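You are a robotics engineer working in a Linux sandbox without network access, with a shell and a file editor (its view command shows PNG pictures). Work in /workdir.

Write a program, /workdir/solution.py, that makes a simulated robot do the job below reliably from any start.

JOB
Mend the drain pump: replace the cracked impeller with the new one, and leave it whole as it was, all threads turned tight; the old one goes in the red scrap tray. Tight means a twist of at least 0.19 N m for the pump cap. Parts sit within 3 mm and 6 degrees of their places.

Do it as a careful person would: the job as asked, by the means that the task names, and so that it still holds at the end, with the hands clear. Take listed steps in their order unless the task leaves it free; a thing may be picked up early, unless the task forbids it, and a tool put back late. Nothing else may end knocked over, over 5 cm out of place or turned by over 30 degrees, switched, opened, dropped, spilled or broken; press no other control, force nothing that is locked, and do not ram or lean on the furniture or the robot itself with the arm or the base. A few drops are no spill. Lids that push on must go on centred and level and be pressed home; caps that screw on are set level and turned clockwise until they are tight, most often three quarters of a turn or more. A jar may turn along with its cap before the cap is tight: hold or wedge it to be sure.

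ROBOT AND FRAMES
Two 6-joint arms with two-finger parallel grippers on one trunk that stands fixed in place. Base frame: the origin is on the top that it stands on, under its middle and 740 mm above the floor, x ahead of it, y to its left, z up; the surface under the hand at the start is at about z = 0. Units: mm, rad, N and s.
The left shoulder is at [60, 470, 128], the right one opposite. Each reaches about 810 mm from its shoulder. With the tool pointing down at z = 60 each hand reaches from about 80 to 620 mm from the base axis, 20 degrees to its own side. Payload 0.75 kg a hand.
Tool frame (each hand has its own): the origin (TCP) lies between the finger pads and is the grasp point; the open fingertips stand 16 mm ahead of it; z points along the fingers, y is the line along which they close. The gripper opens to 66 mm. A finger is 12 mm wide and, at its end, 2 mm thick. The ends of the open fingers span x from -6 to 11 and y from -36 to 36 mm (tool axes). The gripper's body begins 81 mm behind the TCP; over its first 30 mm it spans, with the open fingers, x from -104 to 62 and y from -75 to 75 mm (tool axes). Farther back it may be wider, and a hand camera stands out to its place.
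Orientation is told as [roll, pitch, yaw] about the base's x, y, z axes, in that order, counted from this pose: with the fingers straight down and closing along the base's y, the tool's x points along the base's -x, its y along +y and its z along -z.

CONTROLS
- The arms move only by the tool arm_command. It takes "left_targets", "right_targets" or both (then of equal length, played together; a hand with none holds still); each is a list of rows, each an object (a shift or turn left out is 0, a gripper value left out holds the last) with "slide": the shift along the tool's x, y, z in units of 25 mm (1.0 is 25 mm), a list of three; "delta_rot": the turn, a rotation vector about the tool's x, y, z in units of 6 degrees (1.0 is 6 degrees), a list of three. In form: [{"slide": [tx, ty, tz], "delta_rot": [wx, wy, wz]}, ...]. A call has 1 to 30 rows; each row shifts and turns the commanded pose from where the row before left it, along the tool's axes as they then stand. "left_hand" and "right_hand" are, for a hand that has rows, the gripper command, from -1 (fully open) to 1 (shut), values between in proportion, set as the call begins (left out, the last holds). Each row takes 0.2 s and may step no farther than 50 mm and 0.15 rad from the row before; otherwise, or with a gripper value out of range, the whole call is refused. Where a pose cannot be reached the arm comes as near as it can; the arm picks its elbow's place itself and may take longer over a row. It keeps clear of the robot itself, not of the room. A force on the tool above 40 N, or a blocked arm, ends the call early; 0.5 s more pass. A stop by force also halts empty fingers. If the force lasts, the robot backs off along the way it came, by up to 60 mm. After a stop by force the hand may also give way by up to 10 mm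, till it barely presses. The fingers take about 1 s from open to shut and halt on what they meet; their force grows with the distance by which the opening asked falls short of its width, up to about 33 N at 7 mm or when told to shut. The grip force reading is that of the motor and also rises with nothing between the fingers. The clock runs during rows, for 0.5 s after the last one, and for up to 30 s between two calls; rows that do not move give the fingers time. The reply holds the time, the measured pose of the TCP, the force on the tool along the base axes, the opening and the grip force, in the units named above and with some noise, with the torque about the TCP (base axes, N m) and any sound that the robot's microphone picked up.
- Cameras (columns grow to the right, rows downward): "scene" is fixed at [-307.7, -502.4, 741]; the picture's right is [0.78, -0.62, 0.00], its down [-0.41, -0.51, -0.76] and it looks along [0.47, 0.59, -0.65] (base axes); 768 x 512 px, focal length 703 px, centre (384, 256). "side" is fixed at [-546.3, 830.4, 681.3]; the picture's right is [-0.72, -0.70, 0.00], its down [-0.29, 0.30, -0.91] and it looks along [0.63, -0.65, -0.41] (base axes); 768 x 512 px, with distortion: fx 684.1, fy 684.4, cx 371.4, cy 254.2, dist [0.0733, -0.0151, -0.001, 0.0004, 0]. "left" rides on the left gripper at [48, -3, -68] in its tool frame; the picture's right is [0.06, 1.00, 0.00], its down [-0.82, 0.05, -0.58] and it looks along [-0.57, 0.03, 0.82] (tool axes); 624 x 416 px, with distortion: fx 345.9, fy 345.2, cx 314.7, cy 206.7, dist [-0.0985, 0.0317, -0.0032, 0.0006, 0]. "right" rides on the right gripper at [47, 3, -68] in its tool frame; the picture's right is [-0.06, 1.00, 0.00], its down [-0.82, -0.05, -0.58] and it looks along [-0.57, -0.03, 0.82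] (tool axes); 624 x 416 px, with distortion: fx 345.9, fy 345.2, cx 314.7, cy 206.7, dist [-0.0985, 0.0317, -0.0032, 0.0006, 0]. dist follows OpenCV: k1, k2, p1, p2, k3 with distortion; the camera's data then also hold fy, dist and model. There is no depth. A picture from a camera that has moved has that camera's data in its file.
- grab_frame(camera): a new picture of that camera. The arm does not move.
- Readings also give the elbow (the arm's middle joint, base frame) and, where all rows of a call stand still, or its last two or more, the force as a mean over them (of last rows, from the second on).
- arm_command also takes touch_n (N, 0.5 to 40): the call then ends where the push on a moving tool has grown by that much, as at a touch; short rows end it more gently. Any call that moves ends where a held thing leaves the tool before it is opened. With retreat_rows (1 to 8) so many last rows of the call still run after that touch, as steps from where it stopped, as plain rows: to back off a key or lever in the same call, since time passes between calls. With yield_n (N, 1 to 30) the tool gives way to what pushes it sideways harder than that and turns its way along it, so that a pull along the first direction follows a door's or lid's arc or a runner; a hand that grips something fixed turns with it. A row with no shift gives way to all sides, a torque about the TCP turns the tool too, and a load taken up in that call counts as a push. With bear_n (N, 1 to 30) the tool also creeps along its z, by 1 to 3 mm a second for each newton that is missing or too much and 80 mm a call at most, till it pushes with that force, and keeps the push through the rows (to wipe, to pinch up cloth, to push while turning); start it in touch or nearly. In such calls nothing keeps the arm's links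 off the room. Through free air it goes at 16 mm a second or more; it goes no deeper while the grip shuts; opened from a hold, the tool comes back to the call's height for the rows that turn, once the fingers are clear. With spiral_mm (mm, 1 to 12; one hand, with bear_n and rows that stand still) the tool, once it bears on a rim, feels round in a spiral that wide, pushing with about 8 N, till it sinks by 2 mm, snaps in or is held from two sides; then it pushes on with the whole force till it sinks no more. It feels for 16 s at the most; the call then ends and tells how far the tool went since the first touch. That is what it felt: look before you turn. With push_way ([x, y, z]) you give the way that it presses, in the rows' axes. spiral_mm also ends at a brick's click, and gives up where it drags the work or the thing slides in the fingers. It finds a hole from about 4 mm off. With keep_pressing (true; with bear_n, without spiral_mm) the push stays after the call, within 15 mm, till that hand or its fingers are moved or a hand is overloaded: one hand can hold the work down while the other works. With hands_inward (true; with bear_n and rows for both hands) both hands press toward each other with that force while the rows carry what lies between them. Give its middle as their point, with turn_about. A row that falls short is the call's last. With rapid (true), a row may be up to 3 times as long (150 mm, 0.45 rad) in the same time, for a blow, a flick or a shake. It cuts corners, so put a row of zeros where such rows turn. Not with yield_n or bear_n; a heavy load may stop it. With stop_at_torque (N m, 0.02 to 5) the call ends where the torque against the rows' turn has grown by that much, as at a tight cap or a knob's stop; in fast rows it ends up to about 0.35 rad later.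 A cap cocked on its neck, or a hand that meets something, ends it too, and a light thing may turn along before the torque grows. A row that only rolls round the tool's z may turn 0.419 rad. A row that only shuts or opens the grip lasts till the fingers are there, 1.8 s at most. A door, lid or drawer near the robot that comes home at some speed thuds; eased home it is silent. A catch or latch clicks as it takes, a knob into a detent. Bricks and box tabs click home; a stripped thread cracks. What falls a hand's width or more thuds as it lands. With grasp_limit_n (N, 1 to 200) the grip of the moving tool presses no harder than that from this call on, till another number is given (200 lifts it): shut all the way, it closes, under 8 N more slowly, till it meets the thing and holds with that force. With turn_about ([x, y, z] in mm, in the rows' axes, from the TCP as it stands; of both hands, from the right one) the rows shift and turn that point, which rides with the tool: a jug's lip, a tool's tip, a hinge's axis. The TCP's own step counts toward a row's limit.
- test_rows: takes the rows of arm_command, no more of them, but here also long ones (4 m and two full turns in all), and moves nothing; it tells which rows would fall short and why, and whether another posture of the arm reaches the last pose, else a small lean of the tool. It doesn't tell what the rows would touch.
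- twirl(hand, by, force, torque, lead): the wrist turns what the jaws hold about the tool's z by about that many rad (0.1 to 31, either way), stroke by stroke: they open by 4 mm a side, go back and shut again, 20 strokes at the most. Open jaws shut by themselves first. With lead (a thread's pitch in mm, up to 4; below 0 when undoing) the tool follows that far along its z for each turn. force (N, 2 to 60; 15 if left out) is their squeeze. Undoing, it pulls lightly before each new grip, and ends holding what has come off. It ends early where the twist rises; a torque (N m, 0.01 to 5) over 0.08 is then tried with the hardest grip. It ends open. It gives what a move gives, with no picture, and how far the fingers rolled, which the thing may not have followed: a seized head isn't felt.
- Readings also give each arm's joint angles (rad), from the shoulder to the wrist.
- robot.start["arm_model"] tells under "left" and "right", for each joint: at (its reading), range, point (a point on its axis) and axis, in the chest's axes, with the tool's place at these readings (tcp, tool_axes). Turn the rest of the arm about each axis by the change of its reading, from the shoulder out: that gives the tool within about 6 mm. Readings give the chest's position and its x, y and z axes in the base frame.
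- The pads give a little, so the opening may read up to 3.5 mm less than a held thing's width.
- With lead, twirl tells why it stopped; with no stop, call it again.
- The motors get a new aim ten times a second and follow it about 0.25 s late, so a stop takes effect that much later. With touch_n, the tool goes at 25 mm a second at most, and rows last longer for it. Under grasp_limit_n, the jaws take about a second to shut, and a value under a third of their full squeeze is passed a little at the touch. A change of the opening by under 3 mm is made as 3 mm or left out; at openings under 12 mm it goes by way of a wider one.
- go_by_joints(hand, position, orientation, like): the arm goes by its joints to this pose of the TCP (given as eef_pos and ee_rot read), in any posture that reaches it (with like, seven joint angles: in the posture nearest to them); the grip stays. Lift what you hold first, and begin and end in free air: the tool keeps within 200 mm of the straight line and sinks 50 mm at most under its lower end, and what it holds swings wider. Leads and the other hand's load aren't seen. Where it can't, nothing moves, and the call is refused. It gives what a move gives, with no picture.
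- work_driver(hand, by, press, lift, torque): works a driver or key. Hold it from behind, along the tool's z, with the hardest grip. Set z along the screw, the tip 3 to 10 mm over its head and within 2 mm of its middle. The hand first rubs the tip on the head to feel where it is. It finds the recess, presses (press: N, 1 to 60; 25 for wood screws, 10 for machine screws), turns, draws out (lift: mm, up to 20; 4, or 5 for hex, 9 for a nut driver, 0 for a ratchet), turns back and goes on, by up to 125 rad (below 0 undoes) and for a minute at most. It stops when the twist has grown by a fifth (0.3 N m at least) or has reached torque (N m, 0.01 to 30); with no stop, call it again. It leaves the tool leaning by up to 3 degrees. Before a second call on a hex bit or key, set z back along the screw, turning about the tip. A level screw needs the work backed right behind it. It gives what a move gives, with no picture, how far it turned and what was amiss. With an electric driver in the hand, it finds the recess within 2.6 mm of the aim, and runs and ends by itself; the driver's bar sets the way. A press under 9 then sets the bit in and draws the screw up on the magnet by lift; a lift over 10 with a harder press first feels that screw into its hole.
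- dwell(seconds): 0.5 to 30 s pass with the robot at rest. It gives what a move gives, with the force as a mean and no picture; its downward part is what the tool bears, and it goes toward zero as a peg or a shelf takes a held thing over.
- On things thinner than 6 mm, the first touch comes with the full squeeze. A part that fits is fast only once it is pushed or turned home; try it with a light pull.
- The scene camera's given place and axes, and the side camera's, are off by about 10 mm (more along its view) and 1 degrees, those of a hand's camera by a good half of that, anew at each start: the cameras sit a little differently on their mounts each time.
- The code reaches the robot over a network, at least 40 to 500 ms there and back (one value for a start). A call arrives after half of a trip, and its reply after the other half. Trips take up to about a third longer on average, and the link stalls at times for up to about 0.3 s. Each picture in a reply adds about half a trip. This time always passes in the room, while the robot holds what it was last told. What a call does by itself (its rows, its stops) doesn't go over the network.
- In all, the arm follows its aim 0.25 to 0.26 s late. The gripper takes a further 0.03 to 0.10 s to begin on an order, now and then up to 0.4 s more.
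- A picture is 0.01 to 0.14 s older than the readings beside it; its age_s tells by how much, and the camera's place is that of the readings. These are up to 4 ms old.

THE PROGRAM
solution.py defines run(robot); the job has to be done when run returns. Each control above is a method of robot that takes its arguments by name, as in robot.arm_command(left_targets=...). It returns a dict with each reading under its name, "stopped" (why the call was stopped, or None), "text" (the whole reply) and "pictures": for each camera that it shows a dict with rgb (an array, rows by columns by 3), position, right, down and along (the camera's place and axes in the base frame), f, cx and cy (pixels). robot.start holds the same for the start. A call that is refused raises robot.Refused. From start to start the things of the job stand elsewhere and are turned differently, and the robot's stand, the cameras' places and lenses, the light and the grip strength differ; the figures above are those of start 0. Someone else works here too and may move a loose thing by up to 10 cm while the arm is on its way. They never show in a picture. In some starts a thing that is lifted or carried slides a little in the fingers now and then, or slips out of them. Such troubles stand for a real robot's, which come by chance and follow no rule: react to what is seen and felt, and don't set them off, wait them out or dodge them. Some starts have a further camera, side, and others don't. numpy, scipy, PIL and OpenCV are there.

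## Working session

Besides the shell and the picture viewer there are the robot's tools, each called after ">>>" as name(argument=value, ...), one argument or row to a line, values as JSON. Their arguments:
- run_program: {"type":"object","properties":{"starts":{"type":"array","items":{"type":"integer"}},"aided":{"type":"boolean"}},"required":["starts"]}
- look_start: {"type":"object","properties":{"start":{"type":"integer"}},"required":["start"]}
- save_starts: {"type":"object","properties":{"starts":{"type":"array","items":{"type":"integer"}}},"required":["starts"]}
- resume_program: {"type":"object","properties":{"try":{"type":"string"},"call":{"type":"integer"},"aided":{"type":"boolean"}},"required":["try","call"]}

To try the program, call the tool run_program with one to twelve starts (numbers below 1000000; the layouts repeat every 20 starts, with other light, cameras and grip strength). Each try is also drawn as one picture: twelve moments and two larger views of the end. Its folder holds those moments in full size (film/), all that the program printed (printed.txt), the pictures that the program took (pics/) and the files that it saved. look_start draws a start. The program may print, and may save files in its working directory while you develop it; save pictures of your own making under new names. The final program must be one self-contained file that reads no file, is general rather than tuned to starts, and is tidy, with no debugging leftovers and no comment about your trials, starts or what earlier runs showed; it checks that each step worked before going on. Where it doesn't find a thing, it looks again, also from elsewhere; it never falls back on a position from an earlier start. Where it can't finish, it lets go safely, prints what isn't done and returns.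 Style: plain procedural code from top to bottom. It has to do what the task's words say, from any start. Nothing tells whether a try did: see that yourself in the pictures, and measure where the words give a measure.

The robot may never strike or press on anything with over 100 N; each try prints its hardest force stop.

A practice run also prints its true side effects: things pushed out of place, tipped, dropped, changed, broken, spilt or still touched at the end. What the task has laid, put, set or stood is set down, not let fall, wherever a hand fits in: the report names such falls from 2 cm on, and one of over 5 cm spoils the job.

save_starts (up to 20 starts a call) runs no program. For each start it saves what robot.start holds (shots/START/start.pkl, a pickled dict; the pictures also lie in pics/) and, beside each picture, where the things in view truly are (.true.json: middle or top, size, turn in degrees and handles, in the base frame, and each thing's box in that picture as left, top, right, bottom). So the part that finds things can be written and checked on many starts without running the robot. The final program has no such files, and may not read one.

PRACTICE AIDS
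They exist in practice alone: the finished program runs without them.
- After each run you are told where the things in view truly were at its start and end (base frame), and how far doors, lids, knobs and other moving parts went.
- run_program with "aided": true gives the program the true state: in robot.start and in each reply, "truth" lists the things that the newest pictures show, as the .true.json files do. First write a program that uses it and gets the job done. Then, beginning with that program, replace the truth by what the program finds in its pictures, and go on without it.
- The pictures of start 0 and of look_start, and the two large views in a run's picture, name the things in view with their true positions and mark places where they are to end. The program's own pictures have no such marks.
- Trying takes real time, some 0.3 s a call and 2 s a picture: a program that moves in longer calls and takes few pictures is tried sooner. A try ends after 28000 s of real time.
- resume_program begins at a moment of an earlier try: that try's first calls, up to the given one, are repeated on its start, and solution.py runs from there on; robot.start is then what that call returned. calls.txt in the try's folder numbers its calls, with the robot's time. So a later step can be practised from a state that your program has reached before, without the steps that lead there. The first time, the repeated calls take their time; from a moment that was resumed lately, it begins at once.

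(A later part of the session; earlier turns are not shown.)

```bash
cd /workdir/w; cat p0_const.py p1_motion.py
```

```text
"""Mends the drain pump: cap off, strainer out, impeller swapped, strainer and cap back on.

Lengths are in mm and angles in rad. Poses are 4 x 4 matrices. The origin of a
thing lies in the middle of its underside.
"""
import cv2
import numpy as np
from scipy.ndimage import gaussian_filter, map_coordinates
from scipy.spatial.transform import Rotation

HANDS = ("left", "right")
MOVING_JOINTS = [0, 1, 3, 4, 5, 6]
JOINT_FRICTION = np.array([0.002, 0.011, 0.003, 0.0015, 0.0025, 0.004])
JOINT_OFFSET_DOUBT = np.radians([0.6, 0.6, 0.6, 2.5, 2.5, 4.0])
FINGERS_DOWN = np.diag([-1.0, 1.0, -1.0])
JAW_SPAN = 66.0
FINGER_EDGES = [((8.75, -0.1, 16.0), (-1.06, -0.1, 16.07), (0, 0, 1), 10),
                ((-1.06, -0.1, 16.07), (-22.1, 5.72, -42.0), (-1, 0, 0), 40),
                ((8.75, 2.03, 16.0), (16.42, 18.41, -22.0), (1, 0, 0), 40)]
REACH = 547.0
# Nearer to its shoulder than this, a hand swings its elbow out behind; the right arm has a wall there.
NEAREST = {"left": 170.0, "right": 320.0}
WRIST_RANGE = np.radians(161)
TRAVEL_HEIGHT = 165.0

PLATE = (80.0, 65.0)
TRAY = (105.0, 90.0)
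TRAY_FLOOR = 4.0
THREAD_PITCH = 3.0
THREAD_LENGTH = np.radians(900)
STROKE = 2 * WRIST_RANGE - np.pi
TIGHTENING_TORQUE = 0.3

# face: height of the disc; seat: height in the pump; entry: height at which it meets the pump on its way in;
# grip: place of the TCP on the part; jaws: opening on the way to it; period: turn after which it looks the same;
# share: how much of its disc shows its colour at the least.
IMPELLER = {"radius": 24.0, "face": 3.0, "seat": 60.0, "entry": 73.0,
            "grip": (2.0, 0.0, 33.0), "jaws": 26.0, "period": np.pi / 2, "share": 0.4}
PARTS = {
    "cap": {"colour": "black", "radius": 42.0, "face": 15.0, "seat": 98.0, "entry": 108.0,
            "grip": (0.0, 0.0, 36.5), "jaws": 36.0, "period": 2 * np.pi, "share": 0.55},
    "strainer": {"colour": "teal", "radius": 35.0, "face": 2.0, "seat": 88.0, "entry": 108.0,
                 "grip": (2.0, 0.0, 23.5), "jaws": 30.0, "period": np.pi / 6, "share": 0.3},
    "cracked impeller": {"colour": "brown", **IMPELLER},
    "new impeller": {"colour": "white", **IMPELLER},
}

STATE = {}
ARMS = {}
WOOD = {}
PLACES = {}


class Trouble(Exception):
    """A step did not work out."""


# ---------------------------------------------------------------- geometry

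def frame(rotation=np.eye(3), position=(0, 0, 0)):
    result = np.eye(4)
    result[:3, :3] = rotation
    result[:3, 3] = position
    return result


def turn(vector):
    return cv2.Rodrigues(np.asarray(vector, float))[0]


def turn_vector(rotation):
    return Rotation.from_matrix(rotation).as_rotvec()


def level(position, yaw=0.0):
    return frame(turn([0, 0, yaw]), position)


def upright_tool(position, yaw):
    return frame(turn([0, 0, yaw]) @ FINGERS_DOWN, position)


def yaw_of(pose):
    return np.arctan2(-pose[0, 1], pose[1, 1])


def leans(pose):
    return pose[2, 2] < np.cos(np.radians(6))


def carry_over(pose, points):
    return np.asarray(points, float) @ pose[:3, :3].T + pose[:3, 3]


def seen_from(origin, pose):
    return np.linalg.solve(origin, pose)


def gap_between(start, end):
    """Shift and turn, in base axes, that lead from one pose to another."""
    return np.r_[end[:3, 3] - start[:3, 3], turn_vector(end[:3, :3] @ start[:3, :3].T)]


def own_gap(start, end):
    """Shift and turn, in the first pose's own axes, that lead from one pose to another."""
    return gap_between(np.eye(4), seen_from(start, end))


def nudged(pose, change):
    return pose @ frame(turn(change[3:]), change[:3])


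def raised(pose, height):
    return frame(pose[:3, :3], pose[:3, 3] + [0, 0, height])


def heading(yaw):
    return np.array([np.cos(yaw), np.sin(yaw), 0.0])


def wrapped(angle, period=2 * np.pi):
    return (angle + period / 2) % period - period / 2


def nearest_rotation(matrix):
    u, _, v = np.linalg.svd(matrix)
    return u @ v


# ---------------------------------------------------------------- arms

def set_up_arm(hand, start):
    model = start["arm_model"][hand]
    chest = frame(nearest_rotation(np.array(start["chest axes"]).T), start["chest position"])
    axes = np.array(model["axis"])[MOVING_JOINTS] @ chest[:3, :3].T
    ARMS[hand] = {
        "at": np.array(model["at"])[MOVING_JOINTS],
        "points": carry_over(chest, np.array(model["point"])[MOVING_JOINTS]),
        "axes": axes / np.linalg.norm(axes, axis=1)[:, None],
        "tool": chest @ frame(nearest_rotation(np.array(model["tool_axes"]).T), model["tcp"]),
        "mount": seen_from(read_pose(hand), given_pose(start["pictures"][hand])),
        "offset": np.zeros(6),
        "way": np.zeros(6),
        "holds": None,
    }


def kinematics(hand, joints):
    """Tool pose and its Jacobian for these joint angles."""
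    arm = ARMS[hand]
    chain, axes, points = np.eye(4), [], []
    for axis, point, angle in zip(arm["axes"], arm["points"], joints - arm["at"]):
        axes.append(chain[:3, :3] @ axis)
        points.append(carry_over(chain, point))
        rotation = turn(axis * angle)
        chain = chain @ frame(rotation, point - rotation @ point)
    pose = chain @ arm["tool"]
    return pose, np.vstack([np.cross(axes, pose[:3, 3] - np.array(points)).T, np.transpose(axes)])


def joints_for(hand, pose, near):
    """Joint angles next to `near` that give this pose, or None."""
    joints = np.array(near, float)
    for _ in range(40):
        reached, jacobian = kinematics(hand, joints)
        step = np.linalg.solve(jacobian, gap_between(reached, pose))
        size = np.abs(step).max()
        joints += step * min(1.0, 0.4 / max(size, 1e-9))
        if size < 1e-5:
            return joints
    return None


def read_pose(hand):
    reading = STATE["reading"]
    rotation = Rotation.from_euler("xyz", reading[hand + "_ee_rot"]).as_matrix()
    return frame(rotation @ FINGERS_DOWN, reading[hand + "_eef_pos"])


def motor_angles(hand):
    """Joint angles of the motors, resolved as finely as the pose reading allows."""
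    coarse = np.array(STATE["reading"][hand + "_joint angles"])[MOVING_JOINTS]
    fine = joints_for(hand, read_pose(hand), coarse)
    return coarse if fine is None else fine


def tool_pose(hand):
    """Where the tool truly is, by the readings and the calibrated joint offsets."""
    return kinematics(hand, motor_angles(hand) + ARMS[hand]["offset"])[0]


def shoulder(hand):
    return ARMS[hand]["points"][1] * [1, 1, 0]


def distance(hand, points):
    return np.linalg.norm(points[..., :2] - shoulder(hand)[:2], axis=-1)


def azimuth(hand, point):
    x, y = point[:2] - shoulder(hand)[:2]
    return np.arctan2(y, x)


def within_reach(hand, point, nearest, farthest):
    """The point, shifted along the arm's direction till its distance lies between these two."""
    reach = distance(hand, point)
    return point + (np.clip(reach, nearest, farthest) - reach) * heading(azimuth(hand, point))


def handy_yaw(hand, point, yaw, period=2 * np.pi, roll=0.0):
    """Of the yaws that differ by whole periods, the one nearest to the arm's direction plus `roll`."""
    middle = azimuth(hand, point) + roll
    return middle + wrapped(yaw - middle, period)


def line_to(hand, goal, step):
    """Motor angles along the line from the tool to the goal, rolling the way that the wrist allows."""
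    offset = ARMS[hand]["offset"]
    path = [motor_angles(hand) + offset]
    start = kinematics(hand, path[0])[0]
    roll = handy_yaw(hand, goal[:3, 3], yaw_of(goal)) - handy_yaw(hand, start[:3, 3], yaw_of(start))
    tilt = turn_vector(start[:3, :3].T @ turn([0, 0, -roll]) @ goal[:3, :3])
    shift = goal[:3, 3] - start[:3, 3]
    nearest = min(NEAREST[hand], distance(hand, start[:3, 3]), distance(hand, goal[:3, 3]))
    count = int(max(np.linalg.norm(shift) / step, (abs(roll) + np.linalg.norm(tilt)) / 0.11)) + 1
    for share in np.arange(1, count + 1) / count:
        rotation = turn([0, 0, roll * share]) @ start[:3, :3] @ turn(tilt * share)
        point = within_reach(hand, start[:3, 3] + shift * share, nearest, np.inf)
        path.append(joints_for(hand, frame(rotation, point), path[-1]))
        if path[-1] is None:
            raise Trouble("a pose is out of the %s arm's reach" % hand)
    return np.array(path) - offset


def play(hand, rows, **options):
    """Plays rows and tells why they were stopped, if they were."""
    for first in range(0, len(rows), 30):
        STATE["reading"] = STATE["robot"].arm_command(**{hand + "_targets": rows[first:first + 30]}, **options)
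        if STATE["reading"]["stopped"]:
            ARMS[hand]["way"] = np.zeros(6)
            break
    return STATE["reading"]["stopped"]


def follow(hand, path, **options):
    """Runs along motor angles, leading each joint by its friction in the way that it turns."""
    arm = ARMS[hand]
    passed, rows = path[0], []
    aim = kinematics(hand, passed + arm["way"] * JOINT_FRICTION)[0]
    for joints in path[1:]:
        turning = np.abs(joints - passed) > 0.2 * JOINT_FRICTION
        arm["way"] = np.where(turning, np.sign(joints - passed), arm["way"])
        passed = np.where(turning, joints, passed)
        before, aim = aim, kinematics(hand, joints + arm["way"] * JOINT_FRICTION)[0]
        step = own_gap(before, aim)
        rows.append({"slide": (step[:3] / 25).tolist(), "delta_rot": (step[3:] / np.radians(6)).tolist()})
    return play(hand, rows + [{}], **options)


def move(hand, goal, step=25.0, within=None):
    """Straight move of the tool; with `within`, corrected till the tool is that near sideways."""
    aim = goal
    for _ in range(7):
        stopped = follow(hand, line_to(hand, aim, step))
        if stopped:
            raise Trouble("the %s arm was stopped: %s" % (hand, stopped))
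        gap = own_gap(tool_pose(hand), goal)
        if within is None or np.linalg.norm(gap * [1, 1, 0.3, 35, 35, 20]) < within:
            return
        aim = nudged(tool_pose(hand), 0.8 * gap)
    if np.linalg.norm(gap[:3]) > 6 + within:
        raise Trouble("the %s arm does not get to its goal" % hand)


def overhead(hand, pose):
    """The upright pose above this one at which the tool clears the pump, drawn in if it is out of reach."""
    point = within_reach(hand, pose[:3, 3] * [1, 1, 0], 0, REACH + 5)
    spare = np.clip(REACH - distance(hand, point), 0, 10)
    return upright_tool(point + [0, 0, TRAVEL_HEIGHT + 2 * spare], yaw_of(pose))


def lift(hand):
    """Draws the tool up till it clears the pump."""
    goal = overhead(hand, tool_pose(hand))
    for _ in range(4):
        if tool_pose(hand)[2, 3] < (goal[2, 3] + TRAVEL_HEIGHT) / 2 - 2:
            move(hand, goal, step=10)


def travel(hand, goal, within=None):
    """Moves to a goal by way of a height that clears the pump."""
    if np.linalg.norm(goal[:2, 3] - tool_pose(hand)[:2, 3]) > 40:
        lift(hand)
        if goal[2, 3] < overhead(hand, goal)[2, 3] - 8:
            move(hand, overhead(hand, goal), step=30)
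    move(hand, goal, step=30, within=within)


def park(hand):
    """Draws the hand back to its own side."""
    way = 0.1 * azimuth(hand, np.array([300.0, 0.0]))
    place = shoulder(hand) + max(NEAREST[hand], 230) * heading(way) + [0, 0, 250]
    if np.linalg.norm(tool_pose(hand)[:3, 3] - place) > 30:
        travel(hand, upright_tool(place, 5 * way))


def opening(hand):
    return STATE["reading"][hand + "_opening"]


def upward_force(hand):
    return STATE["reading"][hand + "_wrist_force"][2]


def set_jaws(hand, width):
    play(hand, [{}], **{hand + "_hand": 1 - 2 * width / JAW_SPAN})


def press(hand, force):
    """Lets the tool creep down till it bears on something with this force."""
    stopped = play(hand, [{}] * 8, bear_n=force)
    if stopped:
        raise Trouble("the %s arm was stopped: %s" % (hand, stopped))
```

```bash
cd /workdir/w; cat p2_vision.py
```

```text
# ---------------------------------------------------------------- pictures

def lens(picture):
    matrix = np.array([[picture["f"], 0, picture["cx"]],
                       [0, picture.get("fy", picture["f"]), picture["cy"]], [0, 0, 1]], float)
    return matrix, np.array(picture.get("dist", np.zeros(5)), float)


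def given_pose(picture):
    axes = np.transpose([picture["right"], picture["down"], picture["along"]])
    return frame(nearest_rotation(axes), picture["position"])


def project(view, points):
    """Pixels of points given in the camera's frame; those out of its field land far outside."""
    matrix, (k1, k2, p1, p2, k3) = view["lens"]
    x, y = np.clip(points[..., :2] / np.maximum(points[..., 2:], 1e-3), -1.5, 1.5).T
    r2 = x * x + y * y
    bend = 1 + r2 * (k1 + r2 * (k2 + r2 * k3))
    bent = np.array([x * bend + 2 * p1 * x * y + p2 * (r2 + 2 * x * x),
                     y * bend + p1 * (r2 + 2 * y * y) + 2 * p2 * x * y]).T
    return bent * np.diag(matrix)[:2] + matrix[:2, 2] - 0.5


def sample(layer, pixels):
    return map_coordinates(layer, [pixels[..., 1], pixels[..., 0]], order=1, mode="nearest")


def in_picture(view, pixels):
    height, width = view["light"].shape
    return np.all((pixels > 2) & (pixels < [width - 3, height - 3]), axis=-1)


def colour_layers(camera, rgb):
    """Contrast layers and colour masks, with colours and brightness taken relative to the wooden top."""
    rgb = gaussian_filter(rgb.astype(np.float32), (0.6, 0.6, 0)) + 1
    red, green, blue = np.log(rgb[::4, ::4].reshape(-1, 3)).T
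    wooden = (green > 4.4) & (red - blue > 0.2) & (green - blue > 0.12) & (abs(red - green - 0.15) < 0.25)
    if wooden.mean() > 0.12 or camera not in WOOD:
        WOOD[camera] = np.exp(np.median(np.array([red, green, blue])[:, wooden], axis=1))
    red, green, blue = np.moveaxis(rgb / WOOD[camera] * [1.0, 0.87, 0.68], 2, 0).astype(np.float32)
    light = (red + green + blue) / 2.55
    g, b = (green - red) / (0.85 * light + 0.03), (blue - red) / (0.85 * light + 0.03)
    masks = {"wood": (abs(b + 0.37) < 0.16) & (abs(g + 0.15) < 0.12) & (light > 0.4),
             "navy": (b > 0.17) & (g > 0.07) & (g < 0.68 * b),
             "teal": (b > 0.25) & (g > 0.7 * b),
             "green": (g > 0.15) & (b < 0.2) & (g > b + 0.1),
             "red": g < -0.5,
             "brown": (b < -0.46) & (abs(g + 0.32) < 0.11) & (light < 0.8),
             "white": (abs(g) < 0.12) & (abs(b) < 0.21) & (light > 0.5),
             "black": (abs(g) < 0.16) & (b < 0.25) & (light < 0.48)}
    view = {name: mask.astype(np.float32) for name, mask in masks.items()}
    shade = np.sqrt(light + 0.1)
    view.update(light=light, dark=-light, cool=(blue - red) / shade, warm=(red - blue) / shade,
                pale=-(np.abs(blue - red) + np.abs(green - red)) / shade / 1.4)
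    return view


def view_of(camera, picture):
    view = colour_layers(camera, picture["rgb"])
    view.update(lens=lens(picture), pose=given_pose(picture), clear=np.ones_like(view["light"]))
    if camera in HANDS:
        view["pose"] = tool_pose(camera) @ ARMS[camera]["mount"]
        view["clear"] = clear_of_fingers(view, ARMS[camera]["mount"], opening(camera))
    return view


def look(camera):
    return view_of(camera, STATE["robot"].grab_frame(camera=camera)["pictures"][camera])


def layer_at(view, layer, points):
    """A layer's values at points of the room, and which of these are in view."""
    pixels = project(view, carry_over(np.linalg.inv(view["pose"]), points))
    shown = in_picture(view, pixels) & (sample(view["clear"], pixels) > 0.5)
    return sample(view[layer], pixels) * shown, shown


# ---------------------------------------------------------------- outlines

def ring(radius, low, high, layer, count=60, outward=1):
    """Outline of a disc between two heights; `layer` falls off across it, outward or inward."""
    angles = np.arange(count) * 2 * np.pi / count
    normals = np.c_[np.cos(angles), np.sin(angles), np.zeros(count)]
    return {"points": radius * normals + [0, 0, high], "normals": outward * normals, "depth": high - low,
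            "tangents": np.cross([0, 0, 1], normals), "layer": layer}


def border(x_range, y_range, low, high, layer, spacing=5.0, corner=4.0):
    """Outline of a slab between two heights, without its corners."""
    points, normals = [], []
    for x in np.arange(x_range[0] + corner, x_range[1] - corner + 0.1, spacing):
        points += [(x, y_range[0], high), (x, y_range[1], high)]
        normals += [(0, -1, 0), (0, 1, 0)]
    for y in np.arange(y_range[0] + corner, y_range[1] - corner + 0.1, spacing):
        points += [(x_range[0], y, high), (x_range[1], y, high)]
        normals += [(-1, 0, 0), (1, 0, 0)]
    return {"points": np.array(points, float), "normals": np.array(normals, float), "depth": high - low,
            "tangents": np.cross([0, 0, 1], normals), "layer": layer}


def behind_cylinder(eye, points, x, radius, low, high):
    """Which points an upright cylinder that stands on the x axis hides from the eye."""
    way, points = eye - points, points - [x, 0, 0]
    rise = np.where(np.abs(way[:, 2]) < 1e-6, 1e-6, way[:, 2])
    first, last = np.sort(np.clip((np.array([[low], [high]]) - points[:, 2]) / rise, 0, 1), axis=0)
    nearest = -np.sum(points[:, :2] * way[:, :2], axis=1) / np.sum(way[:, :2] ** 2, axis=1)
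    spot = points[:, :2] + np.clip(nearest, first, last)[:, None] * way[:, :2]
    return (last > first + 1e-3) & (np.linalg.norm(spot, axis=1) < radius)


def trace(view, pose, outline, bodies, reach):
    """Looks for an outline within `reach` pixels of where a pose in the camera's frame puts it."""
    eye = np.linalg.inv(pose)[:3, 3]
    points = outline["points"].copy()
    points[np.sum((eye - points) * outline["normals"], axis=1) > 0, 2] -= outline["depth"]
    pixels = project(view, carry_over(pose, points))
    along = project(view, carry_over(pose, points + 0.1 * outline["tangents"])) - pixels
    across = along[:, ::-1] * [1, -1] / (np.linalg.norm(along, axis=1)[:, None] + 1e-9)
    outside = project(view, carry_over(pose, points + 0.1 * outline["normals"])) - pixels
    across *= np.sign(np.sum(outside * across, axis=1))[:, None]
    shown = in_picture(view, pixels) & (sample(view["clear"], pixels) > 0.5)
    for body in bodies:
        shown &= ~behind_cylinder(eye, points, *body)
    points, pixels, across = points[shown], pixels[shown], across[shown]

    steps = np.arange(-reach - 1.5, reach + 1.6, 0.25)
    line = pixels[:, None] + steps[None, :, None] * across[:, None]
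    aside = 1.2 * across[:, None, ::-1] * [1, -1]
    profile = sum(sample(view[outline["layer"]], line + k * aside) for k in (-1, 0, 1)) / 3
    drop = profile[:, :-12] - profile[:, 12:]
    best = np.argmax(drop * (1 - 0.3 * (steps[6:-6] / reach) ** 2), axis=1)
    window = np.take_along_axis(profile, best[:, None] + np.arange(13), axis=1)
    height = window[:, 0] - window[:, -1]
    inside = (window - window[:, -1:]).sum(axis=1) / np.maximum(height, 1e-6)
    offset = steps[best] + 0.25 * (inside - 0.5)
    found = (height > 0.08) & (np.abs(offset) < reach)
    edge = pixels + offset[:, None] * across
    return points[found], edge[found], across[found], len(points)


def fit_shape(view, guess, shape, doubt, reaches=(8, 4, 2.5, 2)):
    """Fits a shape's outlines to a picture, from a guess in the camera's frame that is off by about `doubt`.

    Gives the pose, what the picture alone tells of it (an information matrix in the
    shape's axes) and, for each outline, how many points were matched and how many are in view.
    """
    change, prior = np.zeros(6), np.diag(1 / np.square(doubt))
    for reach in reaches:
        traces = [trace(view, nudged(guess, change), o, shape["bodies"], reach) for o in shape["outlines"]]
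        points, edges, across = (np.concatenate([t[k] for t in traces]) for k in range(3))

        def misses(at):
            return np.sum((project(view, carry_over(nudged(guess, at), points)) - edges) * across, axis=1)

        for _ in range(5):
            miss = misses(change)
            slope = np.transpose([misses(change + 1e-4 * e) - miss for e in np.eye(6)]) / 1e-4
            scale = max(0.35, reach / 5)
            weighted = slope.T / (1 + (miss / scale) ** 2) / (4 * scale) ** 2
            change -= np.linalg.solve(weighted @ slope + prior, weighted @ miss + prior @ change)
    close = np.split(np.abs(misses(change)) < 0.9, np.cumsum([len(t[0]) for t in traces])[:-1])
    counts = np.array([(c.sum(), t[3]) for c, t in zip(close, traces)])
    return nudged(guess, change), weighted @ slope, counts


# ---------------------------------------------------------------- hand cameras

def finger_shape(opening):
    """The straight edges of both fingers, in the tool's frame."""
    points, normals, tangents = [], [], []
    for side in (-1, 1):
        for start, end, normal, count in FINGER_EDGES:
            start, end = (np.add(p, [0, opening / 2, 0]) * [1, side, 1] for p in (start, end))
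            points.append(np.linspace(start, end, count + 2)[1:-1])
            normals.append(np.tile(normal, (count, 1)))
            tangents.append(np.tile((end - start) / np.linalg.norm(end - start), (count, 1)))
    outline = {"points": np.vstack(points), "normals": np.vstack(normals), "tangents": np.vstack(tangents),
               "depth": 0, "layer": "dark"}
    return {"outlines": [outline], "bodies": []}


def clear_of_fingers(view, mount, opening):
    """A mask of the pixels that the fingers leave free."""
    covered = np.zeros(view["light"].shape, np.uint8)
    tip, inner, outer = ([np.add(p, [0, opening / 2, 0]) for p in edge[:2]] for edge in FINGER_EDGES)
    for side in (-1, 1):
        rim = np.vstack([np.linspace(outer[1], outer[0], 8), np.linspace(*tip, 2), np.linspace(*inner, 8)])
        pixels = project(view, carry_over(np.linalg.inv(mount), rim * [1, side, 1]))
        first = pixels[0] + 30 * (pixels[0] - pixels[1])
        last = pixels[-1] + 30 * (pixels[-1] - pixels[-2])
        corner = [first[0], last[1]]
        cv2.fillPoly(covered, [np.vstack([first, pixels, last, corner]).astype(np.int32)], 1)
    return 1 - cv2.dilate(covered, np.ones((9, 9), np.uint8)).astype(np.float32)


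def calibrate_mount(hand):
    """Finds the camera's true place on the hand from the open fingers in its picture."""
    view = look(hand)
    view["clear"][:] = 1
    fingers, _, counts = fit_shape(view, np.linalg.inv(ARMS[hand]["mount"]), finger_shape(opening(hand)),
                                   [6, 6, 6, 0.008, 0.008, 0.008], (45, 30, 15, 8, 4, 2, 2))
    if counts[0, 0] < 0.85 * counts[0, 1]:
        return False
    ARMS[hand]["mount"] = np.linalg.inv(fingers)
    return True
```

```bash
cd /workdir/w; cat p3_find.py
```

```text
# ---------------------------------------------------------------- things

def pump_shape():
    """The pump's plate, with the cap if that is home and with the housing's rim if the cap is off."""
    outlines = [border((-PLATE[0], PLATE[0]), (-PLATE[1], PLATE[1]), 6.8, 9.4, "cool")]
    if STATE["cap"] == "home":
        outlines += [ring(41.9, 108.2, 111.8, "dark")]
    if STATE["cap"] == "off":
        outlines += [ring(35.95, 107.6, 107.6, "light", outward=-1), ring(41.4, 107.6, 107.6, "cool")]
    pipes = [(x, 17.0, 60.0, 100.0) for x in (-70, -55, 55, 70)]
    return {"outlines": outlines, "bodies": [(0.0, 40.0, 40.0, 107.0)] + pipes}


def part_shape(name):
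    if name == "cap":
        outlines = [ring(41.9, 10.2, 13.8, "dark")]
    elif name == "strainer":
        outlines = [ring(radius, 2.0, 3.0, "cool") for radius in (35.0, 27.7, 20.7)]
    elif name == "new impeller":
        outlines = [ring(24.0, 1.0, 2.4, "light"), ring(24.0, 1.0, 2.4, "pale")]
    else:
        outlines = [ring(24.0, 0.0, 3.0, "dark"), ring(24.0, 0.0, 3.0, "warm")]
    return {"outlines": outlines, "bodies": []}


def footprint(name):
    """Colour, height, half sides and rounding radius of the patch by which a thing is found."""
    if name in PARTS:
        return PARTS[name]["colour"], PARTS[name]["face"] + 2, (0, 0), PARTS[name]["radius"]
    if name == "pump":
        return "navy", 9.0, PLATE, 0.0
    return name.split()[0], 8.0, TRAY, 0.0


def beyond(name, pose, points):
    """How far points lie outside a thing's footprint; negative inside."""
    _, _, half, radius = footprint(name)
    over = np.abs(carry_over(np.linalg.inv(pose), points)[..., :2]) - half
    return np.linalg.norm(np.maximum(over, 0), axis=-1) + np.minimum(over.max(axis=-1), 0) - radius


def grid(centre, span, cell, height=0.0):
    steps = np.arange(-round(span / cell), round(span / cell) + 1) * cell
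    x, y = np.meshgrid(centre[0] + steps, centre[1] + steps, indexing="ij")
    return np.dstack([x, y, np.full_like(x, height)])


def spot(views, name, centre, span, least=0.2):
    """The level pose within `span` of a point at which a thing's patch best fits these views, or None."""
    colour, height, half, radius = footprint(name)
    cell, extent = (2.0 if name in PARTS and span < 200 else 4.0), np.hypot(*half) + radius + 16
    points = grid(centre, span + extent, cell, height)
    own, ground = (np.max([layer_at(view, layer, points)[0] for view in views for layer in layers], axis=0)
                   for layers in ([colour], ["wood", "green", "red"]))
    near = np.abs(points[..., :2] - centre[:2]).max(axis=-1) <= span
    best, found = least, None
    for yaw in ([0.0] if name in PARTS else np.arange(0, np.pi, np.pi / 45)):
        outside = beyond(name, level([0, 0, 0], yaw), grid((0, 0), extent, cell))
        inner, outer = ((m / m.sum()).astype(np.float32)
                        for m in ((outside < 0) & (outside > -25), (outside > 2) & (outside < 14)))
        score = cv2.filter2D(own, -1, inner) * cv2.filter2D(ground, -1, outer) - cv2.filter2D(own, -1, outer)
        peak = np.unravel_index(np.argmax(score * near), score.shape)
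        if score[peak] > best:
            best, found = score[peak], level(points[peak] * [1, 1, 0], yaw)
    return found


def turn_of(view, name, pose):
    """The yaw of a part, within half a period of the pose's, by its lettering, spokes or vanes."""
    if name == "cap":
        marks = np.array([(x, y, 15.5) for x in range(-12, 23) for y in (-23.5, -22.5, -21.5)])
        layer, count, aside = "light", 1, [(0, -3.5, 0)]
    else:
        layer, count, low, high, top = ("cool", 12, 14, 33, 2.5) if name == "strainer" else ("light", 4, 10, 23, 13.5)
        marks, aside = np.array([(x, 0.0, top) for x in np.arange(low, high)]), [(0, 3, 0), (0, -3, 0)]
    period = PARTS[name]["period"]
    turns, scores = np.arange(-period / 2, period / 2, 0.01), []
    for angle in turns:
        poses = [pose @ level([0, 0, 0], angle + k * period) for k in range(count)]
        points = np.hstack([carry_over(p, marks + np.array([(0, 0, 0)] + aside)[:, None]) for p in poses])
        values, shown = layer_at(view, layer, points)
        ridge = (values[0] - values[1:].mean(axis=0))[shown.all(axis=0)]
        scores.append(ridge.sum() / (len(ridge) + 10))
    return yaw_of(pose) + turns[np.argmax(scores)]


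def aim_camera(hand, point, back, height, swing=0.0):
    """Brings the hand to where its camera has a point in view, from the side if it is near, and takes a picture."""
    if abs(swing) < 1 and distance(hand, point) - back < NEAREST[hand] - 20:
        swing += np.pi / 2
    yaw = azimuth(hand, point) + swing
    farthest = REACH - 0.55 * max(height - 150, 0)
    place = within_reach(hand, point * [1, 1, 0] - back * heading(yaw), NEAREST[hand], farthest)
    travel(hand, upright_tool(place + [0, 0, height], yaw))
    return look(hand)


def survey(name, hands):
    """Looks for a thing all over the table: with the fixed cameras, then with these hands' cameras."""
    middle = np.array([300.0, 0.0, 0.0])
    for camera in STATE["fixed cameras"]:
        found = spot([look(camera)], name, middle, 450)
        if found is not None:
            yield found
    for hand in hands:
        for share, reach in ((0.8, 330), (1.1, 480), (0.3, 330), (1.4, 330), (0.7, 480)):
            point = shoulder(hand) + reach * heading(share * azimuth(hand, middle))
            found = spot([aim_camera(hand, point, 110, 270)], name, point, 300)
            if found is not None:
                yield found


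def guesses(name, hands):
    """Places where a thing may be: first where it was last seen."""
    if name in PLACES:
        yield PLACES[name]
    yield from survey(name, hands)


def find_tray(name, hand):
    for guess in guesses(name, [hand]):
        views = [aim_camera(hand, guess[:3, 3], 60, 260, swing) for swing in (-1.5, 1.5)]
        found = spot(views, name, guess[:3, 3], 130)
        if found is not None:
            PLACES[name] = found
            return found
    raise Trouble("the %s was not found" % name)


# ---------------------------------------------------------------- the pump as a landmark

def weigh_sighting(hand, seen, information, still):
    """Kalman update of the arm's joint offsets and the pump's place from the pump's pose in the hand's camera.

    While the cap is loose only the plate is fitted, which tells too little to mend the offsets by.
    """
    arm, joints = ARMS[hand], motor_angles(hand)
    pump = PLACES["pump"] if still else tool_pose(hand) @ arm["mount"] @ seen
    before = np.r_[arm["offset"], pump[:2, 3], yaw_of(pump)]
    doubt = arm["doubt"].copy()
    doubt[:6, :6] += 0.0003 ** 2 * np.eye(6)
    if not still:
        doubt[6:], doubt[:, 6:] = 0, 0
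        doubt[6:, 6:] = np.diag([100.0, 100.0, 1.0]) ** 2

    def miss(state):
        camera = kinematics(hand, joints + state[:6])[0] @ arm["mount"]
        return own_gap(seen, seen_from(camera, level([state[6], state[7], 0], state[8])))

    state = before
    for _ in range(3):
        slope = np.transpose([miss(state + 1e-5 * e) - miss(state) for e in np.eye(9)]) / 1e-5
        noise = np.linalg.inv(information + 1e-6 * np.eye(6)) + 0.0005 ** 2 * slope[:, :6] @ slope[:, :6].T
        spread = slope @ doubt @ slope.T + noise
        surprise = miss(state) + slope @ (before - state)
        gain = doubt @ slope.T @ np.linalg.inv(spread)
        state = before - gain @ surprise
    if surprise @ np.linalg.solve(spread, surprise) > 40:
        return False
    if STATE["cap"] != "loose":
        arm["offset"], arm["doubt"] = state[:6], doubt - gain @ slope @ doubt
    PLACES["pump"] = level([state[6], state[7], 0], state[8])
    return True


def pump_at(pose, twist=0.0):
    """The plate looks the same after half a turn: of its two poses here, the one nearer to the last."""
    last = yaw_of(PLACES["pump"])
    return level(pose[:3, 3], last + wrapped(yaw_of(pose) + twist - last, np.pi))


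def fit_pump(view):
    """The pump's pose in the camera's frame and its information matrix, or None."""
    starts = [PLACES["pump"]]
    found = spot([view], "pump", starts[0][:3, 3], 140, least=0.03)
    if found is not None:
        starts += [pump_at(found), pump_at(found, np.pi / 2)]
    best, result = 0.65, None
    for start in starts:
        seen, information, counts = fit_shape(view, seen_from(view["pose"], start), pump_shape(),
                                              [12, 12, 8, 0.05, 0.05, 0.1], (24, 16, 8, 4, 2.5, 2))
        shares = counts[:2, 0] / np.maximum(counts[:2, 1], 40)
        share = min(shares[0], shares[-1] + 0.2)
        if share > best:
            best, result = share, (seen, information)
        if best > 0.85:
            break
    return result


def find_pump(hand):
    """Measures the pump's place with the open hand's camera."""
    set_jaws(hand, JAW_SPAN)
    for guess in guesses("pump", [hand]):
        PLACES["pump"] = pump_at(guess)
        for swing in (0.0, 0.0, 0.5, -0.5):
            aimed_at = PLACES["pump"][:3, 3]
            sighting = fit_pump(aim_camera(hand, aimed_at, 60, 190, swing))
            if not (sighting and weigh_sighting(hand, *sighting, still=False)):
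                found = spot([aim_camera(hand, aimed_at, 130, 240, swing)], "pump", aimed_at, 140, least=0.1)
                if found is None:
                    break
                PLACES["pump"] = pump_at(found)
            elif np.linalg.norm(PLACES["pump"][:3, 3] - aimed_at) < 20:
                return
    raise Trouble("the pump was not found")


def calibrate_arm(hand):
    """Finds the camera's place on the hand, then the joints' offsets from several views of the pump."""
    set_jaws(hand, JAW_SPAN)
    for swing in (0.0, 0.6, -0.6, 1.2):
        if swing:
            move(hand, tool_pose(hand) @ level([0, 0, 0], swing))
        if calibrate_mount(hand):
            break
    else:
        raise Trouble("the %s camera does not show its fingers" % hand)
    for _ in range(3):
        ARMS[hand].update(offset=np.zeros(6), doubt=np.diag(np.r_[JOINT_OFFSET_DOUBT, 1, 1, 1] ** 2))
        find_pump(hand)
        for back, height, swing in ((120, 150, 0.7), (120, 150, -0.7), (60, 165, 0.0)):
            sighting = fit_pump(aim_camera(hand, PLACES["pump"][:3, 3], back, height, swing))
            if not (sighting and weigh_sighting(hand, *sighting, still=True)):
                break
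        else:
            return
    raise Trouble("the %s arm's views of the pump do not agree" % hand)


# ---------------------------------------------------------------- parts

def fit_part(view, name, starts, doubt, reaches=(16, 8, 4, 2.5, 2)):
    """A part's pose in the room, from the best of some starting poses that are off by about `doubt`, or None."""
    most, found = 0, None
    for start in starts:
        seen, _, counts = fit_shape(view, seen_from(view["pose"], start), part_shape(name), doubt, reaches)
        if counts[:, 0].max() >= 0.55 * max(counts[0, 1], 20) and counts[:, 0].sum() > most:
            most, found = counts[:, 0].sum(), view["pose"] @ seen
    return found


def fit_leaning(view, name, guess):
    """The pose of a part that does not lie flat, or None. A part with a round stem leans along its x axis."""
    starts = [nudged(guess, np.r_[0, 0, 5, 0.3 * heading(k * np.pi / 6)]) for k in range(12)]
    pose = fit_part(view, name, starts, [4, 4, 5, 0.15, 0.15, 0.001])
    if pose is None:
        return None
    yaw = turn_of(view, name, pose) if name == "cap" else np.arctan2(pose[1, 2], pose[0, 2])
    return pose @ level([0, 0, 0], yaw - yaw_of(pose))


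def fit_resting(view, name, guess, doubt, reaches=(16, 8, 4, 2.5, 2)):
    """The pose of a part that lies flat, or else leans, near a guess that is off by `doubt` in place; or None."""
    pose = fit_part(view, name, [guess], np.r_[doubt, 0.005, 0.005, 0.001], reaches)
    if pose is None:
        pose = fit_leaning(view, name, guess)
    if pose is None or leans(pose):
        return pose
    return level(pose[:3, 3], turn_of(view, name, pose))


def colour_share(view, name, pose):
    """How much of a part's disc at this pose shows the part's colour."""
    points = grid((0, 0), PARTS[name]["radius"], 2.0, PARTS[name]["face"])
    points = points[beyond(name, np.eye(4), points) < -2]
    values, shown = layer_at(view, PARTS[name]["colour"], carry_over(pose, points))
    return values.sum() / max(shown.sum(), 0.3 * len(points))


def seat_of(name):
    return PLACES["pump"] @ level([0, 0, PARTS[name]["seat"]], STATE["turns"].get(name, 0.0))


def find_in_pump(hand, name):
    """A part's pose if it is in the pump, else None. The cracked impeller is too dark in there to be fitted."""
    if name in PLACES and beyond("pump", PLACES["pump"], PLACES[name][:3, 3]) > 25:
        return None
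    find_pump(hand)
    seat = seat_of(name)
    view = aim_camera(hand, seat[:3, 3], 6, 185 if name == "cap" else 150)
    if colour_share(view, name, raised(seat, 3)) < PARTS[name]["share"]:
        return None
    PLACES.pop(name, None)
    if name == "cracked impeller":
        return level(seat[:3, 3], turn_of(view, name, seat))
    pose = fit_resting(view, name, raised(seat, 3), [1, 1, 5], (12, 6, 3, 2))
    if pose is None:
        raise Trouble("the %s lies askew in the pump" % name)
    return pose


def find_outside(hand, name):
    """Measures the pose of a part that lies on the table or in a tray."""
    set_jaws(hand, JAW_SPAN)
    for guess in guesses(name, [hand]):
        for swing in (0.0, 0.6):
            guess = spot([aim_camera(hand, guess[:3, 3], 50, 200, swing)], name, guess[:3, 3], 140)
            if guess is None or beyond("pump", PLACES["pump"], guess[:3, 3]) < -20:
                break
            view = aim_camera(hand, guess[:3, 3], 25, PARTS[name]["grip"][2] + 65, swing)
            pose = fit_resting(view, name, raised(guess, TRAY_FLOOR / 2), [5, 5, 3])
            if pose is not None and colour_share(view, name, pose) > PARTS[name]["share"]:
                PLACES[name] = level(pose[:3, 3])
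                return pose
    PLACES.pop(name, None)
    raise Trouble("the %s was not found" % name)


def grips(hand):
    return 10.5 < opening(hand) < 17.5


def check_grip(hand):
    if not grips(hand):
        raise Trouble("the %s is not between the fingers" % ARMS[hand]["holds"])


def measure_hold(hand):
    """Measures how the held part sits in the fingers."""
    arm = ARMS[hand]
    name, tool = arm["holds"], tool_pose(hand)
    check_grip(hand)
    pose = fit_part(look(hand), name, [tool @ arm["hold"]], [3, 3, 3, 0.02, 0.02, 0.001], (24, 16, 8, 4, 2.5, 2))
    if pose is None:
        raise Trouble("the %s does not sit right in the fingers" % name)
    arm["hold"] = seen_from(tool, pose)


def find_room(hand, name, hands):
    """A bare spot near the pump that these hands reach, on the table or in the green tray.

    Spots at the edge of their reach, within the other hand's reach or toward the back of the table come last.
    """
    radius, pump = PARTS[name]["radius"], PLACES["pump"][:3, 3]
    points = grid(pump, 450, 10.0).reshape(-1, 3)
    cost = np.linalg.norm(points - pump, axis=1)
    free = (cost > 140) & (points[:, 0] > 100) & (np.linalg.norm(points, axis=1) > 150)
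    cost += 10 * np.maximum(points[:, 0] - max(pump[0] - 40, PLACES["green tray"][0, 3] + 20), 0)
    for reacher in HANDS:
        reach = distance(reacher, points)
        if reacher in hands:
            free &= (reach > 190) & (reach < REACH)
            cost += 2 * np.maximum(reach - REACH + 30, 0)
        else:
            cost += 4 * np.maximum(REACH + radius + 60 - reach, 0)
    for other, pose in PLACES.items():
        gap = beyond(other, pose, points)
        free &= (other == name) | ((np.abs(gap) if other == "green tray" else gap) > radius + 18)
    for _ in range(8):
        if not free.any():
            break
        point = points[free][np.argmin(cost[free])]
        view = aim_camera(hand, point, 50, 200)
        around = grid(point, radius + 10, 3.0)
        around = around[np.linalg.norm(around - point, axis=-1) < radius + 10]
        if max(layer_at(view, ground, around)[0].mean() for ground in ("wood", "green")) > 0.93:
            return point
        free &= np.linalg.norm(points - point, axis=1) > 35
    raise Trouble("there is no room to lay the %s down" % name)
```

```bash
cd /workdir/w; cat p4_job.py
```

```text
# ---------------------------------------------------------------- handling

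def lower(hand, goal):
    """Goes down slowly to a goal, and stops at anything in the way.

    The joints' friction alone may feel like a touch; a short firm step tells the two apart.
    """
    while follow(hand, line_to(hand, goal, 5.0), touch_n=15):
        touched_at = tool_pose(hand)[2, 3]
        if upward_force(hand) < 14 and touched_at < goal[2, 3] + 4:
            return
        if upward_force(hand) < 14:
            follow(hand, line_to(hand, goal, 3.0)[:4])
        if upward_force(hand) > 14 or tool_pose(hand)[2, 3] > touched_at - 1.5:
            raise Trouble("the %s hand met something on its way down" % hand)


def wrist_roll(hand):
    here = tool_pose(hand)
    return wrapped(yaw_of(here) - azimuth(hand, here[:3, 3]))


def take_hold(hand, name, pose, roll=0.0):
    """Shuts the fingers on a part, with the wrist's roll as near to the given one as the part allows."""
    part = PARTS[name]
    yaw = handy_yaw(hand, pose[:3, 3], yaw_of(pose), np.pi if leans(pose) else min(part["period"], np.pi), roll)
    goal = level(pose[:3, 3] + (part["grip"][2] - 5) * pose[:3, 2] * [1, 1, 0], yaw) @ frame(FINGERS_DOWN, part["grip"])
    above = 25.0 if name in PLACES or name == "cap" else 132.0 - goal[2, 3]
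    set_jaws(hand, part["jaws"])
    travel(hand, raised(goal, max(above, 25.0)), within=1.5)
    lower(hand, goal)
    move(hand, goal, within=1.0)
    set_jaws(hand, 0)
    ARMS[hand].update(holds=name, hold=seen_from(tool_pose(hand), pose))
    ARMS[hand]["hold"][1, 3] = 0
    if not grips(hand):
        let_go(hand)
        raise Trouble("the fingers missed the %s" % name)


def let_go(hand):
    """Opens the fingers a little and draws them up."""
    set_jaws(hand, PARTS[ARMS[hand]["holds"]]["jaws"])
    ARMS[hand]["holds"] = None
    lift(hand)


def held_pose(hand):
    return tool_pose(hand) @ ARMS[hand]["hold"]


def tool_for(hand, pose):
    """The tool pose that brings the held part to this pose."""
    return pose @ np.linalg.inv(ARMS[hand]["hold"])


def yaw_in_hand(hand):
    return yaw_of(held_pose(hand)) - yaw_of(tool_pose(hand))


def set_down(hand):
    """Sets the held part down at the place that is noted for it."""
    name = ARMS[hand]["holds"]
    point = PLACES[name][:3, 3] * [1, 1, 0]
    in_tray = any(beyond(tray, PLACES[tray], point) < 0 for tray in ("green tray", "red tray"))
    pose = level(point + [0, 0, TRAY_FLOOR * in_tray], azimuth(hand, point) + yaw_in_hand(hand))
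    travel(hand, tool_for(hand, raised(pose, 40)))
    lower(hand, tool_for(hand, raised(pose, 13)))
    press(hand, 3)
    check_grip(hand)
    if held_pose(hand)[2, 3] - pose[2, 3] > 16:
        raise Trouble("the %s does not come to rest" % name)
    PLACES[name] = level(held_pose(hand)[:3, 3], yaw_of(pose))
    let_go(hand)


def pick_up(hand, name, pose, place):
    """Lifts a part; `place` is where it may be set down."""
    take_hold(hand, name, pose)
    PLACES[name] = level(place)
    lift(hand)
    measure_hold(hand)


def ease_down(hand, seat):
    """Lowers the held part toward its seat in short steps, each aimed anew, as long as it sinks."""
    heights = [held_pose(hand)[2, 3] - seat[2, 3]]
    while heights[-1] > 2 and (len(heights) < 5 or heights[-1] < heights[-5] - 2):
        move(hand, tool_for(hand, raised(seat, max(heights[-1] - 2.5, 0))))
        heights.append(held_pose(hand)[2, 3] - seat[2, 3])


def insert(hand, seat, force):
    """Brings the held part over the pump and presses it onto its seat."""
    name = ARMS[hand]["holds"]
    point, in_hand = seat[:3, 3], yaw_in_hand(hand)
    roll = wrapped(yaw_of(seat) - in_hand - azimuth(hand, point), PARTS[name]["period"])
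    seat = level(point, in_hand + azimuth(hand, point) + np.clip(roll, -WRIST_RANGE, WRIST_RANGE))
    travel(hand, tool_for(hand, raised(seat, 122 - seat[2, 3])), within=2.0)
    measure_hold(hand)
    entry = tool_for(hand, raised(seat, PARTS[name]["entry"] + 6 - seat[2, 3]))
    lower(hand, entry)
    move(hand, entry, within=0.8)
    ease_down(hand, seat)
    press(hand, force)
    check_grip(hand)
    if abs(held_pose(hand)[2, 3] - seat[2, 3]) > 5:
        raise Trouble("the %s does not go onto its seat" % name)
    del PLACES[name]


def twist(hand, angle, step=0.2, **options):
    """Rolls the tool, anticlockwise from above, while it bears down; tells whether a torque stopped it."""
    count, before = int(abs(angle) / step) + 1, wrist_roll(hand)
    rows = [{"delta_rot": [0, 0, -angle / count / np.radians(6)]}] * count
    stopped = play(hand, rows, bear_n=7, **options)
    if ARMS[hand]["holds"] == "cap":
        STATE["unscrewed"] += wrist_roll(hand) - before
    if stopped and "torque" not in stopped:
        raise Trouble("the %s arm was stopped: %s" % (hand, stopped))
    return bool(stopped)


def comes_free(hand):
    """Pulls at the held cap till it rises or the pull has grown; sets it back if it holds."""
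    height = tool_pose(hand)[2, 3]
    for pull in (14, 6, 6, 6):
        move(hand, raised(tool_pose(hand), pull), step=3)
        if upward_force(hand) < -12:
            break
        if tool_pose(hand)[2, 3] > height + 4:
            return True
    press(hand, 3)
    return False


def turns_free(hand):
    """Turns the held cap past the end of its thread, or till it resists there, and tries it."""
    twist(hand, STROKE, 0.12, stop_at_torque=TIGHTENING_TORQUE)
    return comes_free(hand)


def drag_pump(hand, goal):
    """Slides the pump to a pose by the pipe that faces the arm, pulling a little farther since the arm gives."""
    for _ in range(4):
        find_pump(hand)
        pump = PLACES["pump"]
        way = goal[:3, 3] - pump[:3, 3]
        if np.linalg.norm(way) < 15:
            return
        yaw = handy_yaw(hand, pump[:3, 3], yaw_of(pump), np.pi)
        grip = upright_tool(pump[:3, 3] - 64 * heading(yaw) + [0, 0, 88], yaw)
        set_jaws(hand, 50)
        travel(hand, raised(grip, 40), within=2.0)
        lower(hand, grip)
        move(hand, grip, within=2.0)
        set_jaws(hand, 0)
        if not 20 < opening(hand) < 30:
            raise Trouble("the fingers missed the pump's pipe")
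        PLACES["pump"] = pump_at(goal)
        beyond_goal = frame(position=6 * way / np.linalg.norm(way)) @ PLACES["pump"]
        move(hand, beyond_goal @ seen_from(pump, tool_pose(hand)), step=4, within=5.0)
        set_jaws(hand, 50)
        lift(hand)
    raise Trouble("the pump does not slide")


def make_safe():
    """Empties both hands without letting anything fall, and draws them up."""
    for hand in HANDS:
        name = ARMS[hand]["holds"]
        if name in PLACES and grips(hand):
            try:
                lift(hand)
                set_down(hand)
            except STATE["troubles"]:
                for _ in range(2):
                    play(hand, [{}] * 25, bear_n=3)
        if ARMS[hand]["holds"]:
            if name in PLACES:
                PLACES[name] = level(tool_pose(hand)[:3, 3] * [1, 1, 0])
            let_go(hand)
        elif opening(hand) < 35:
            set_jaws(hand, opening(hand) + 12)
        lift(hand)


# ---------------------------------------------------------------- the job

def look_around():
    """Finds the pump and the trays, and gives each hand its share of the work."""
    for hand in HANDS:
        park(hand)
    for name in ("pump", "green tray", "red tray"):
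        found = next(survey(name, HANDS), None)
        if found is None:
            raise Trouble("the %s was not found" % name)
        PLACES[name] = found
    STATE["worker"], STATE["helper"] = sorted(HANDS, key=lambda hand: distance(hand, PLACES["green tray"][:3, 3]))


def get_ready():
    hand = STATE["worker"]
    calibrate_arm(hand)
    PLACES["new impeller"] = find_tray("green tray", hand)
    find_outside(hand, "new impeller")


def start_on_pump():
    """Clears the helping hand away and brings the pump within the working hand's reach; gives that hand."""
    hand = STATE["worker"]
    park(STATE["helper"])
    pump = PLACES["pump"]
    if distance(hand, pump[:3, 3]) > REACH:
        STATE.setdefault("pump's place", pump)
        drag_pump(hand, level(shoulder(hand) + (REACH - 20) * heading(azimuth(hand, pump[:3, 3])), yaw_of(pump)))
    return hand


def find_cap(hand):
    """The pose of the cap if it is on the pump; its yaw corrects the count of how far it is unscrewed."""
    pose = find_in_pump(hand, "cap")
    if pose is not None:
        turned = yaw_of(pose) - yaw_of(PLACES["pump"])
        STATE["unscrewed"] += wrapped(turned - STATE["turns"].setdefault("cap", turned) - STATE["unscrewed"])
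    return pose


def take_cap_off():
    hand = start_on_pump()
    for _ in range(14):
        last = THREAD_LENGTH - STATE["unscrewed"] < STROKE - 1.0
        room = find_room(hand, "cap", [hand]) if last else None
        pose = find_cap(hand)
        if pose is None:
            find_outside(hand, "cap")
            break
        take_hold(hand, "cap", pose, -STROKE / 2)
        STATE["cap"] = "loose"
        thread_left = THREAD_LENGTH - STATE["unscrewed"]
        if not last:
            twist(hand, np.clip(thread_left - 0.7, 0.3, STROKE))
        elif (thread_left < 0 and comes_free(hand)) or turns_free(hand):
            PLACES["cap"] = level(room)
            lift(hand)
            measure_hold(hand)
            set_down(hand)
            break
        let_go(hand)
    else:
        raise Trouble("the cap does not come off")
    STATE.update(cap="off", unscrewed=THREAD_LENGTH)


def take_out(hand, name, place):
    """Lifts a part out of the pump and sets it down; tells whether it was in there."""
    pose = find_in_pump(hand, name)
    if pose is None:
        return False
    STATE["turns"].setdefault(name, yaw_of(pose) - yaw_of(PLACES["pump"]))
    pick_up(hand, name, pose, place)
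    set_down(hand)
    return True


def take_strainer_out():
    hand = start_on_pump()
    if not take_out(hand, "strainer", find_room(hand, "strainer", [hand])):
        find_outside(hand, "strainer")


def is_scrapped(hand):
    name, tray = "cracked impeller", find_tray("red tray", hand)
    found = spot([aim_camera(hand, tray[:3, 3], 50, 200)], name, tray[:3, 3], 140)
    return found is not None and beyond("red tray", tray, found[:3, 3]) < -PARTS[name]["radius"]


def scrap_old_impeller():
    """The hand beside the red tray takes it there; where that hand cannot reach the pump, by way of the table."""
    worker, helper, name = start_on_pump(), STATE["helper"], "cracked impeller"
    direct = distance(helper, PLACES["pump"][:3, 3]) < REACH
    if not direct:
        take_out(worker, name, find_room(worker, name, HANDS))
    park(worker)
    if "doubt" not in ARMS[helper]:
        calibrate_arm(helper)
    if not is_scrapped(helper):
        middle = PLACES["red tray"][:3, 3]
        if not (direct and take_out(helper, name, middle)):
            pick_up(helper, name, find_outside(helper, name), middle)
            set_down(helper)
        if not is_scrapped(helper):
            raise Trouble("the cracked impeller is not in the red tray")
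    STATE["turns"]["new impeller"] = STATE["turns"][name]


def fetch(hand, name):
    """Picks up a part from the table or a tray, with the pump's place newly measured; lays it flat first if it leans."""
    find_pump(hand)
    pose = find_outside(hand, name)
    if leans(pose):
        pick_up(hand, name, pose, find_room(hand, name, [hand]))
        set_down(hand)
        pose = find_outside(hand, name)
    pick_up(hand, name, pose, pose[:3, 3])


def is_seated(hand, name):
    """Checks a part in the pump: one that is turned is turned back, one that is off its seat is taken out."""
    for _ in range(3):
        pose = find_in_pump(hand, name)
        if pose is None:
            return False
        gap = own_gap(seat_of(name), pose)
        if np.linalg.norm(gap[:3]) > 2.8 or leans(pose):
            break
        if abs(gap[5]) < np.radians(4):
            return True
        take_hold(hand, name, pose)
        twist(hand, -gap[5], 0.05)
        let_go(hand)
    take_out(hand, name, find_room(hand, name, [hand]))
    return False


def put_in(name):
    hand = start_on_pump()
    for _ in range(3):
        if is_seated(hand, name):
            return
        fetch(hand, name)
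        insert(hand, seat_of(name), 10)
        let_go(hand)
    raise Trouble("the %s does not sit in its place" % name)


def put_impeller_in():
    put_in("new impeller")


def put_strainer_in():
    put_in("strainer")


def screw_cap_on():
    """Turns the cap till the torque has stopped two strokes in a row, with the cap right down on the housing."""
    hand = start_on_pump()
    STATE["cap"] = "loose"
    if find_cap(hand) is None:
        fetch(hand, "cap")
        insert(hand, seat_of("cap") @ level([0, 0, THREAD_PITCH * THREAD_LENGTH / (2 * np.pi)], THREAD_LENGTH), 6)
        STATE["unscrewed"] = THREAD_LENGTH
        twist(hand, -min(STROKE, wrist_roll(hand) + WRIST_RANGE), stop_at_torque=TIGHTENING_TORQUE)
        let_go(hand)
    stops = 0
    for _ in range(16):
        pose = find_cap(hand)
        if pose is None:
            raise Trouble("the cap is not on the pump")
        down = pose[2, 3] < PARTS["cap"]["seat"] + 0.7 * THREAD_PITCH
        if down and stops >= 2:
            STATE["cap"] = "home"
            return
        if stops == 3:
            take_cap_off()
            raise Trouble("the cap jams on its thread")
        take_hold(hand, "cap", pose, STROKE / 2)
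        step = 0.2 if STATE["unscrewed"] > STROKE + 0.6 and not stops else 0.09
        stops = stops + 1 if twist(hand, -STROKE, step, stop_at_torque=TIGHTENING_TORQUE) else 0
        check_grip(hand)
        let_go(hand)
    raise Trouble("the cap does not get tight")


def tidy_up():
    if "pump's place" in STATE:
        drag_pump(STATE["worker"], STATE["pump's place"])
    for hand in HANDS:
        park(hand)


def attempt(step):
    """Tries a step several times, each time from a safe state; tells whether it worked."""
    for _ in range(5):
        try:
            make_safe()
            step()
            return True
        except STATE["troubles"] as trouble:
            print("%s: %s" % (step.__name__.replace("_", " "), trouble))
    return False


def run(robot):
    STATE.update({"robot": robot, "reading": robot.start, "troubles": (Trouble, robot.Refused),
                  "fixed cameras": [camera for camera in robot.start["pictures"] if camera not in HANDS],
                  "cap": "home", "unscrewed": 0.0, "turns": {}})
    for hand in HANDS:
        set_up_arm(hand, robot.start)
    steps = [look_around, get_ready, take_cap_off, take_strainer_out, scrap_old_impeller,
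             put_impeller_in, put_strainer_in, screw_cap_on, tidy_up]
    while steps and attempt(steps[0]):
        steps.pop(0)
    if steps:
        attempt(make_safe)
        print("Not done: " + ", ".join(step.__name__.replace("_", " ") for step in steps))
    else:
        print("The pump is mended.")
```

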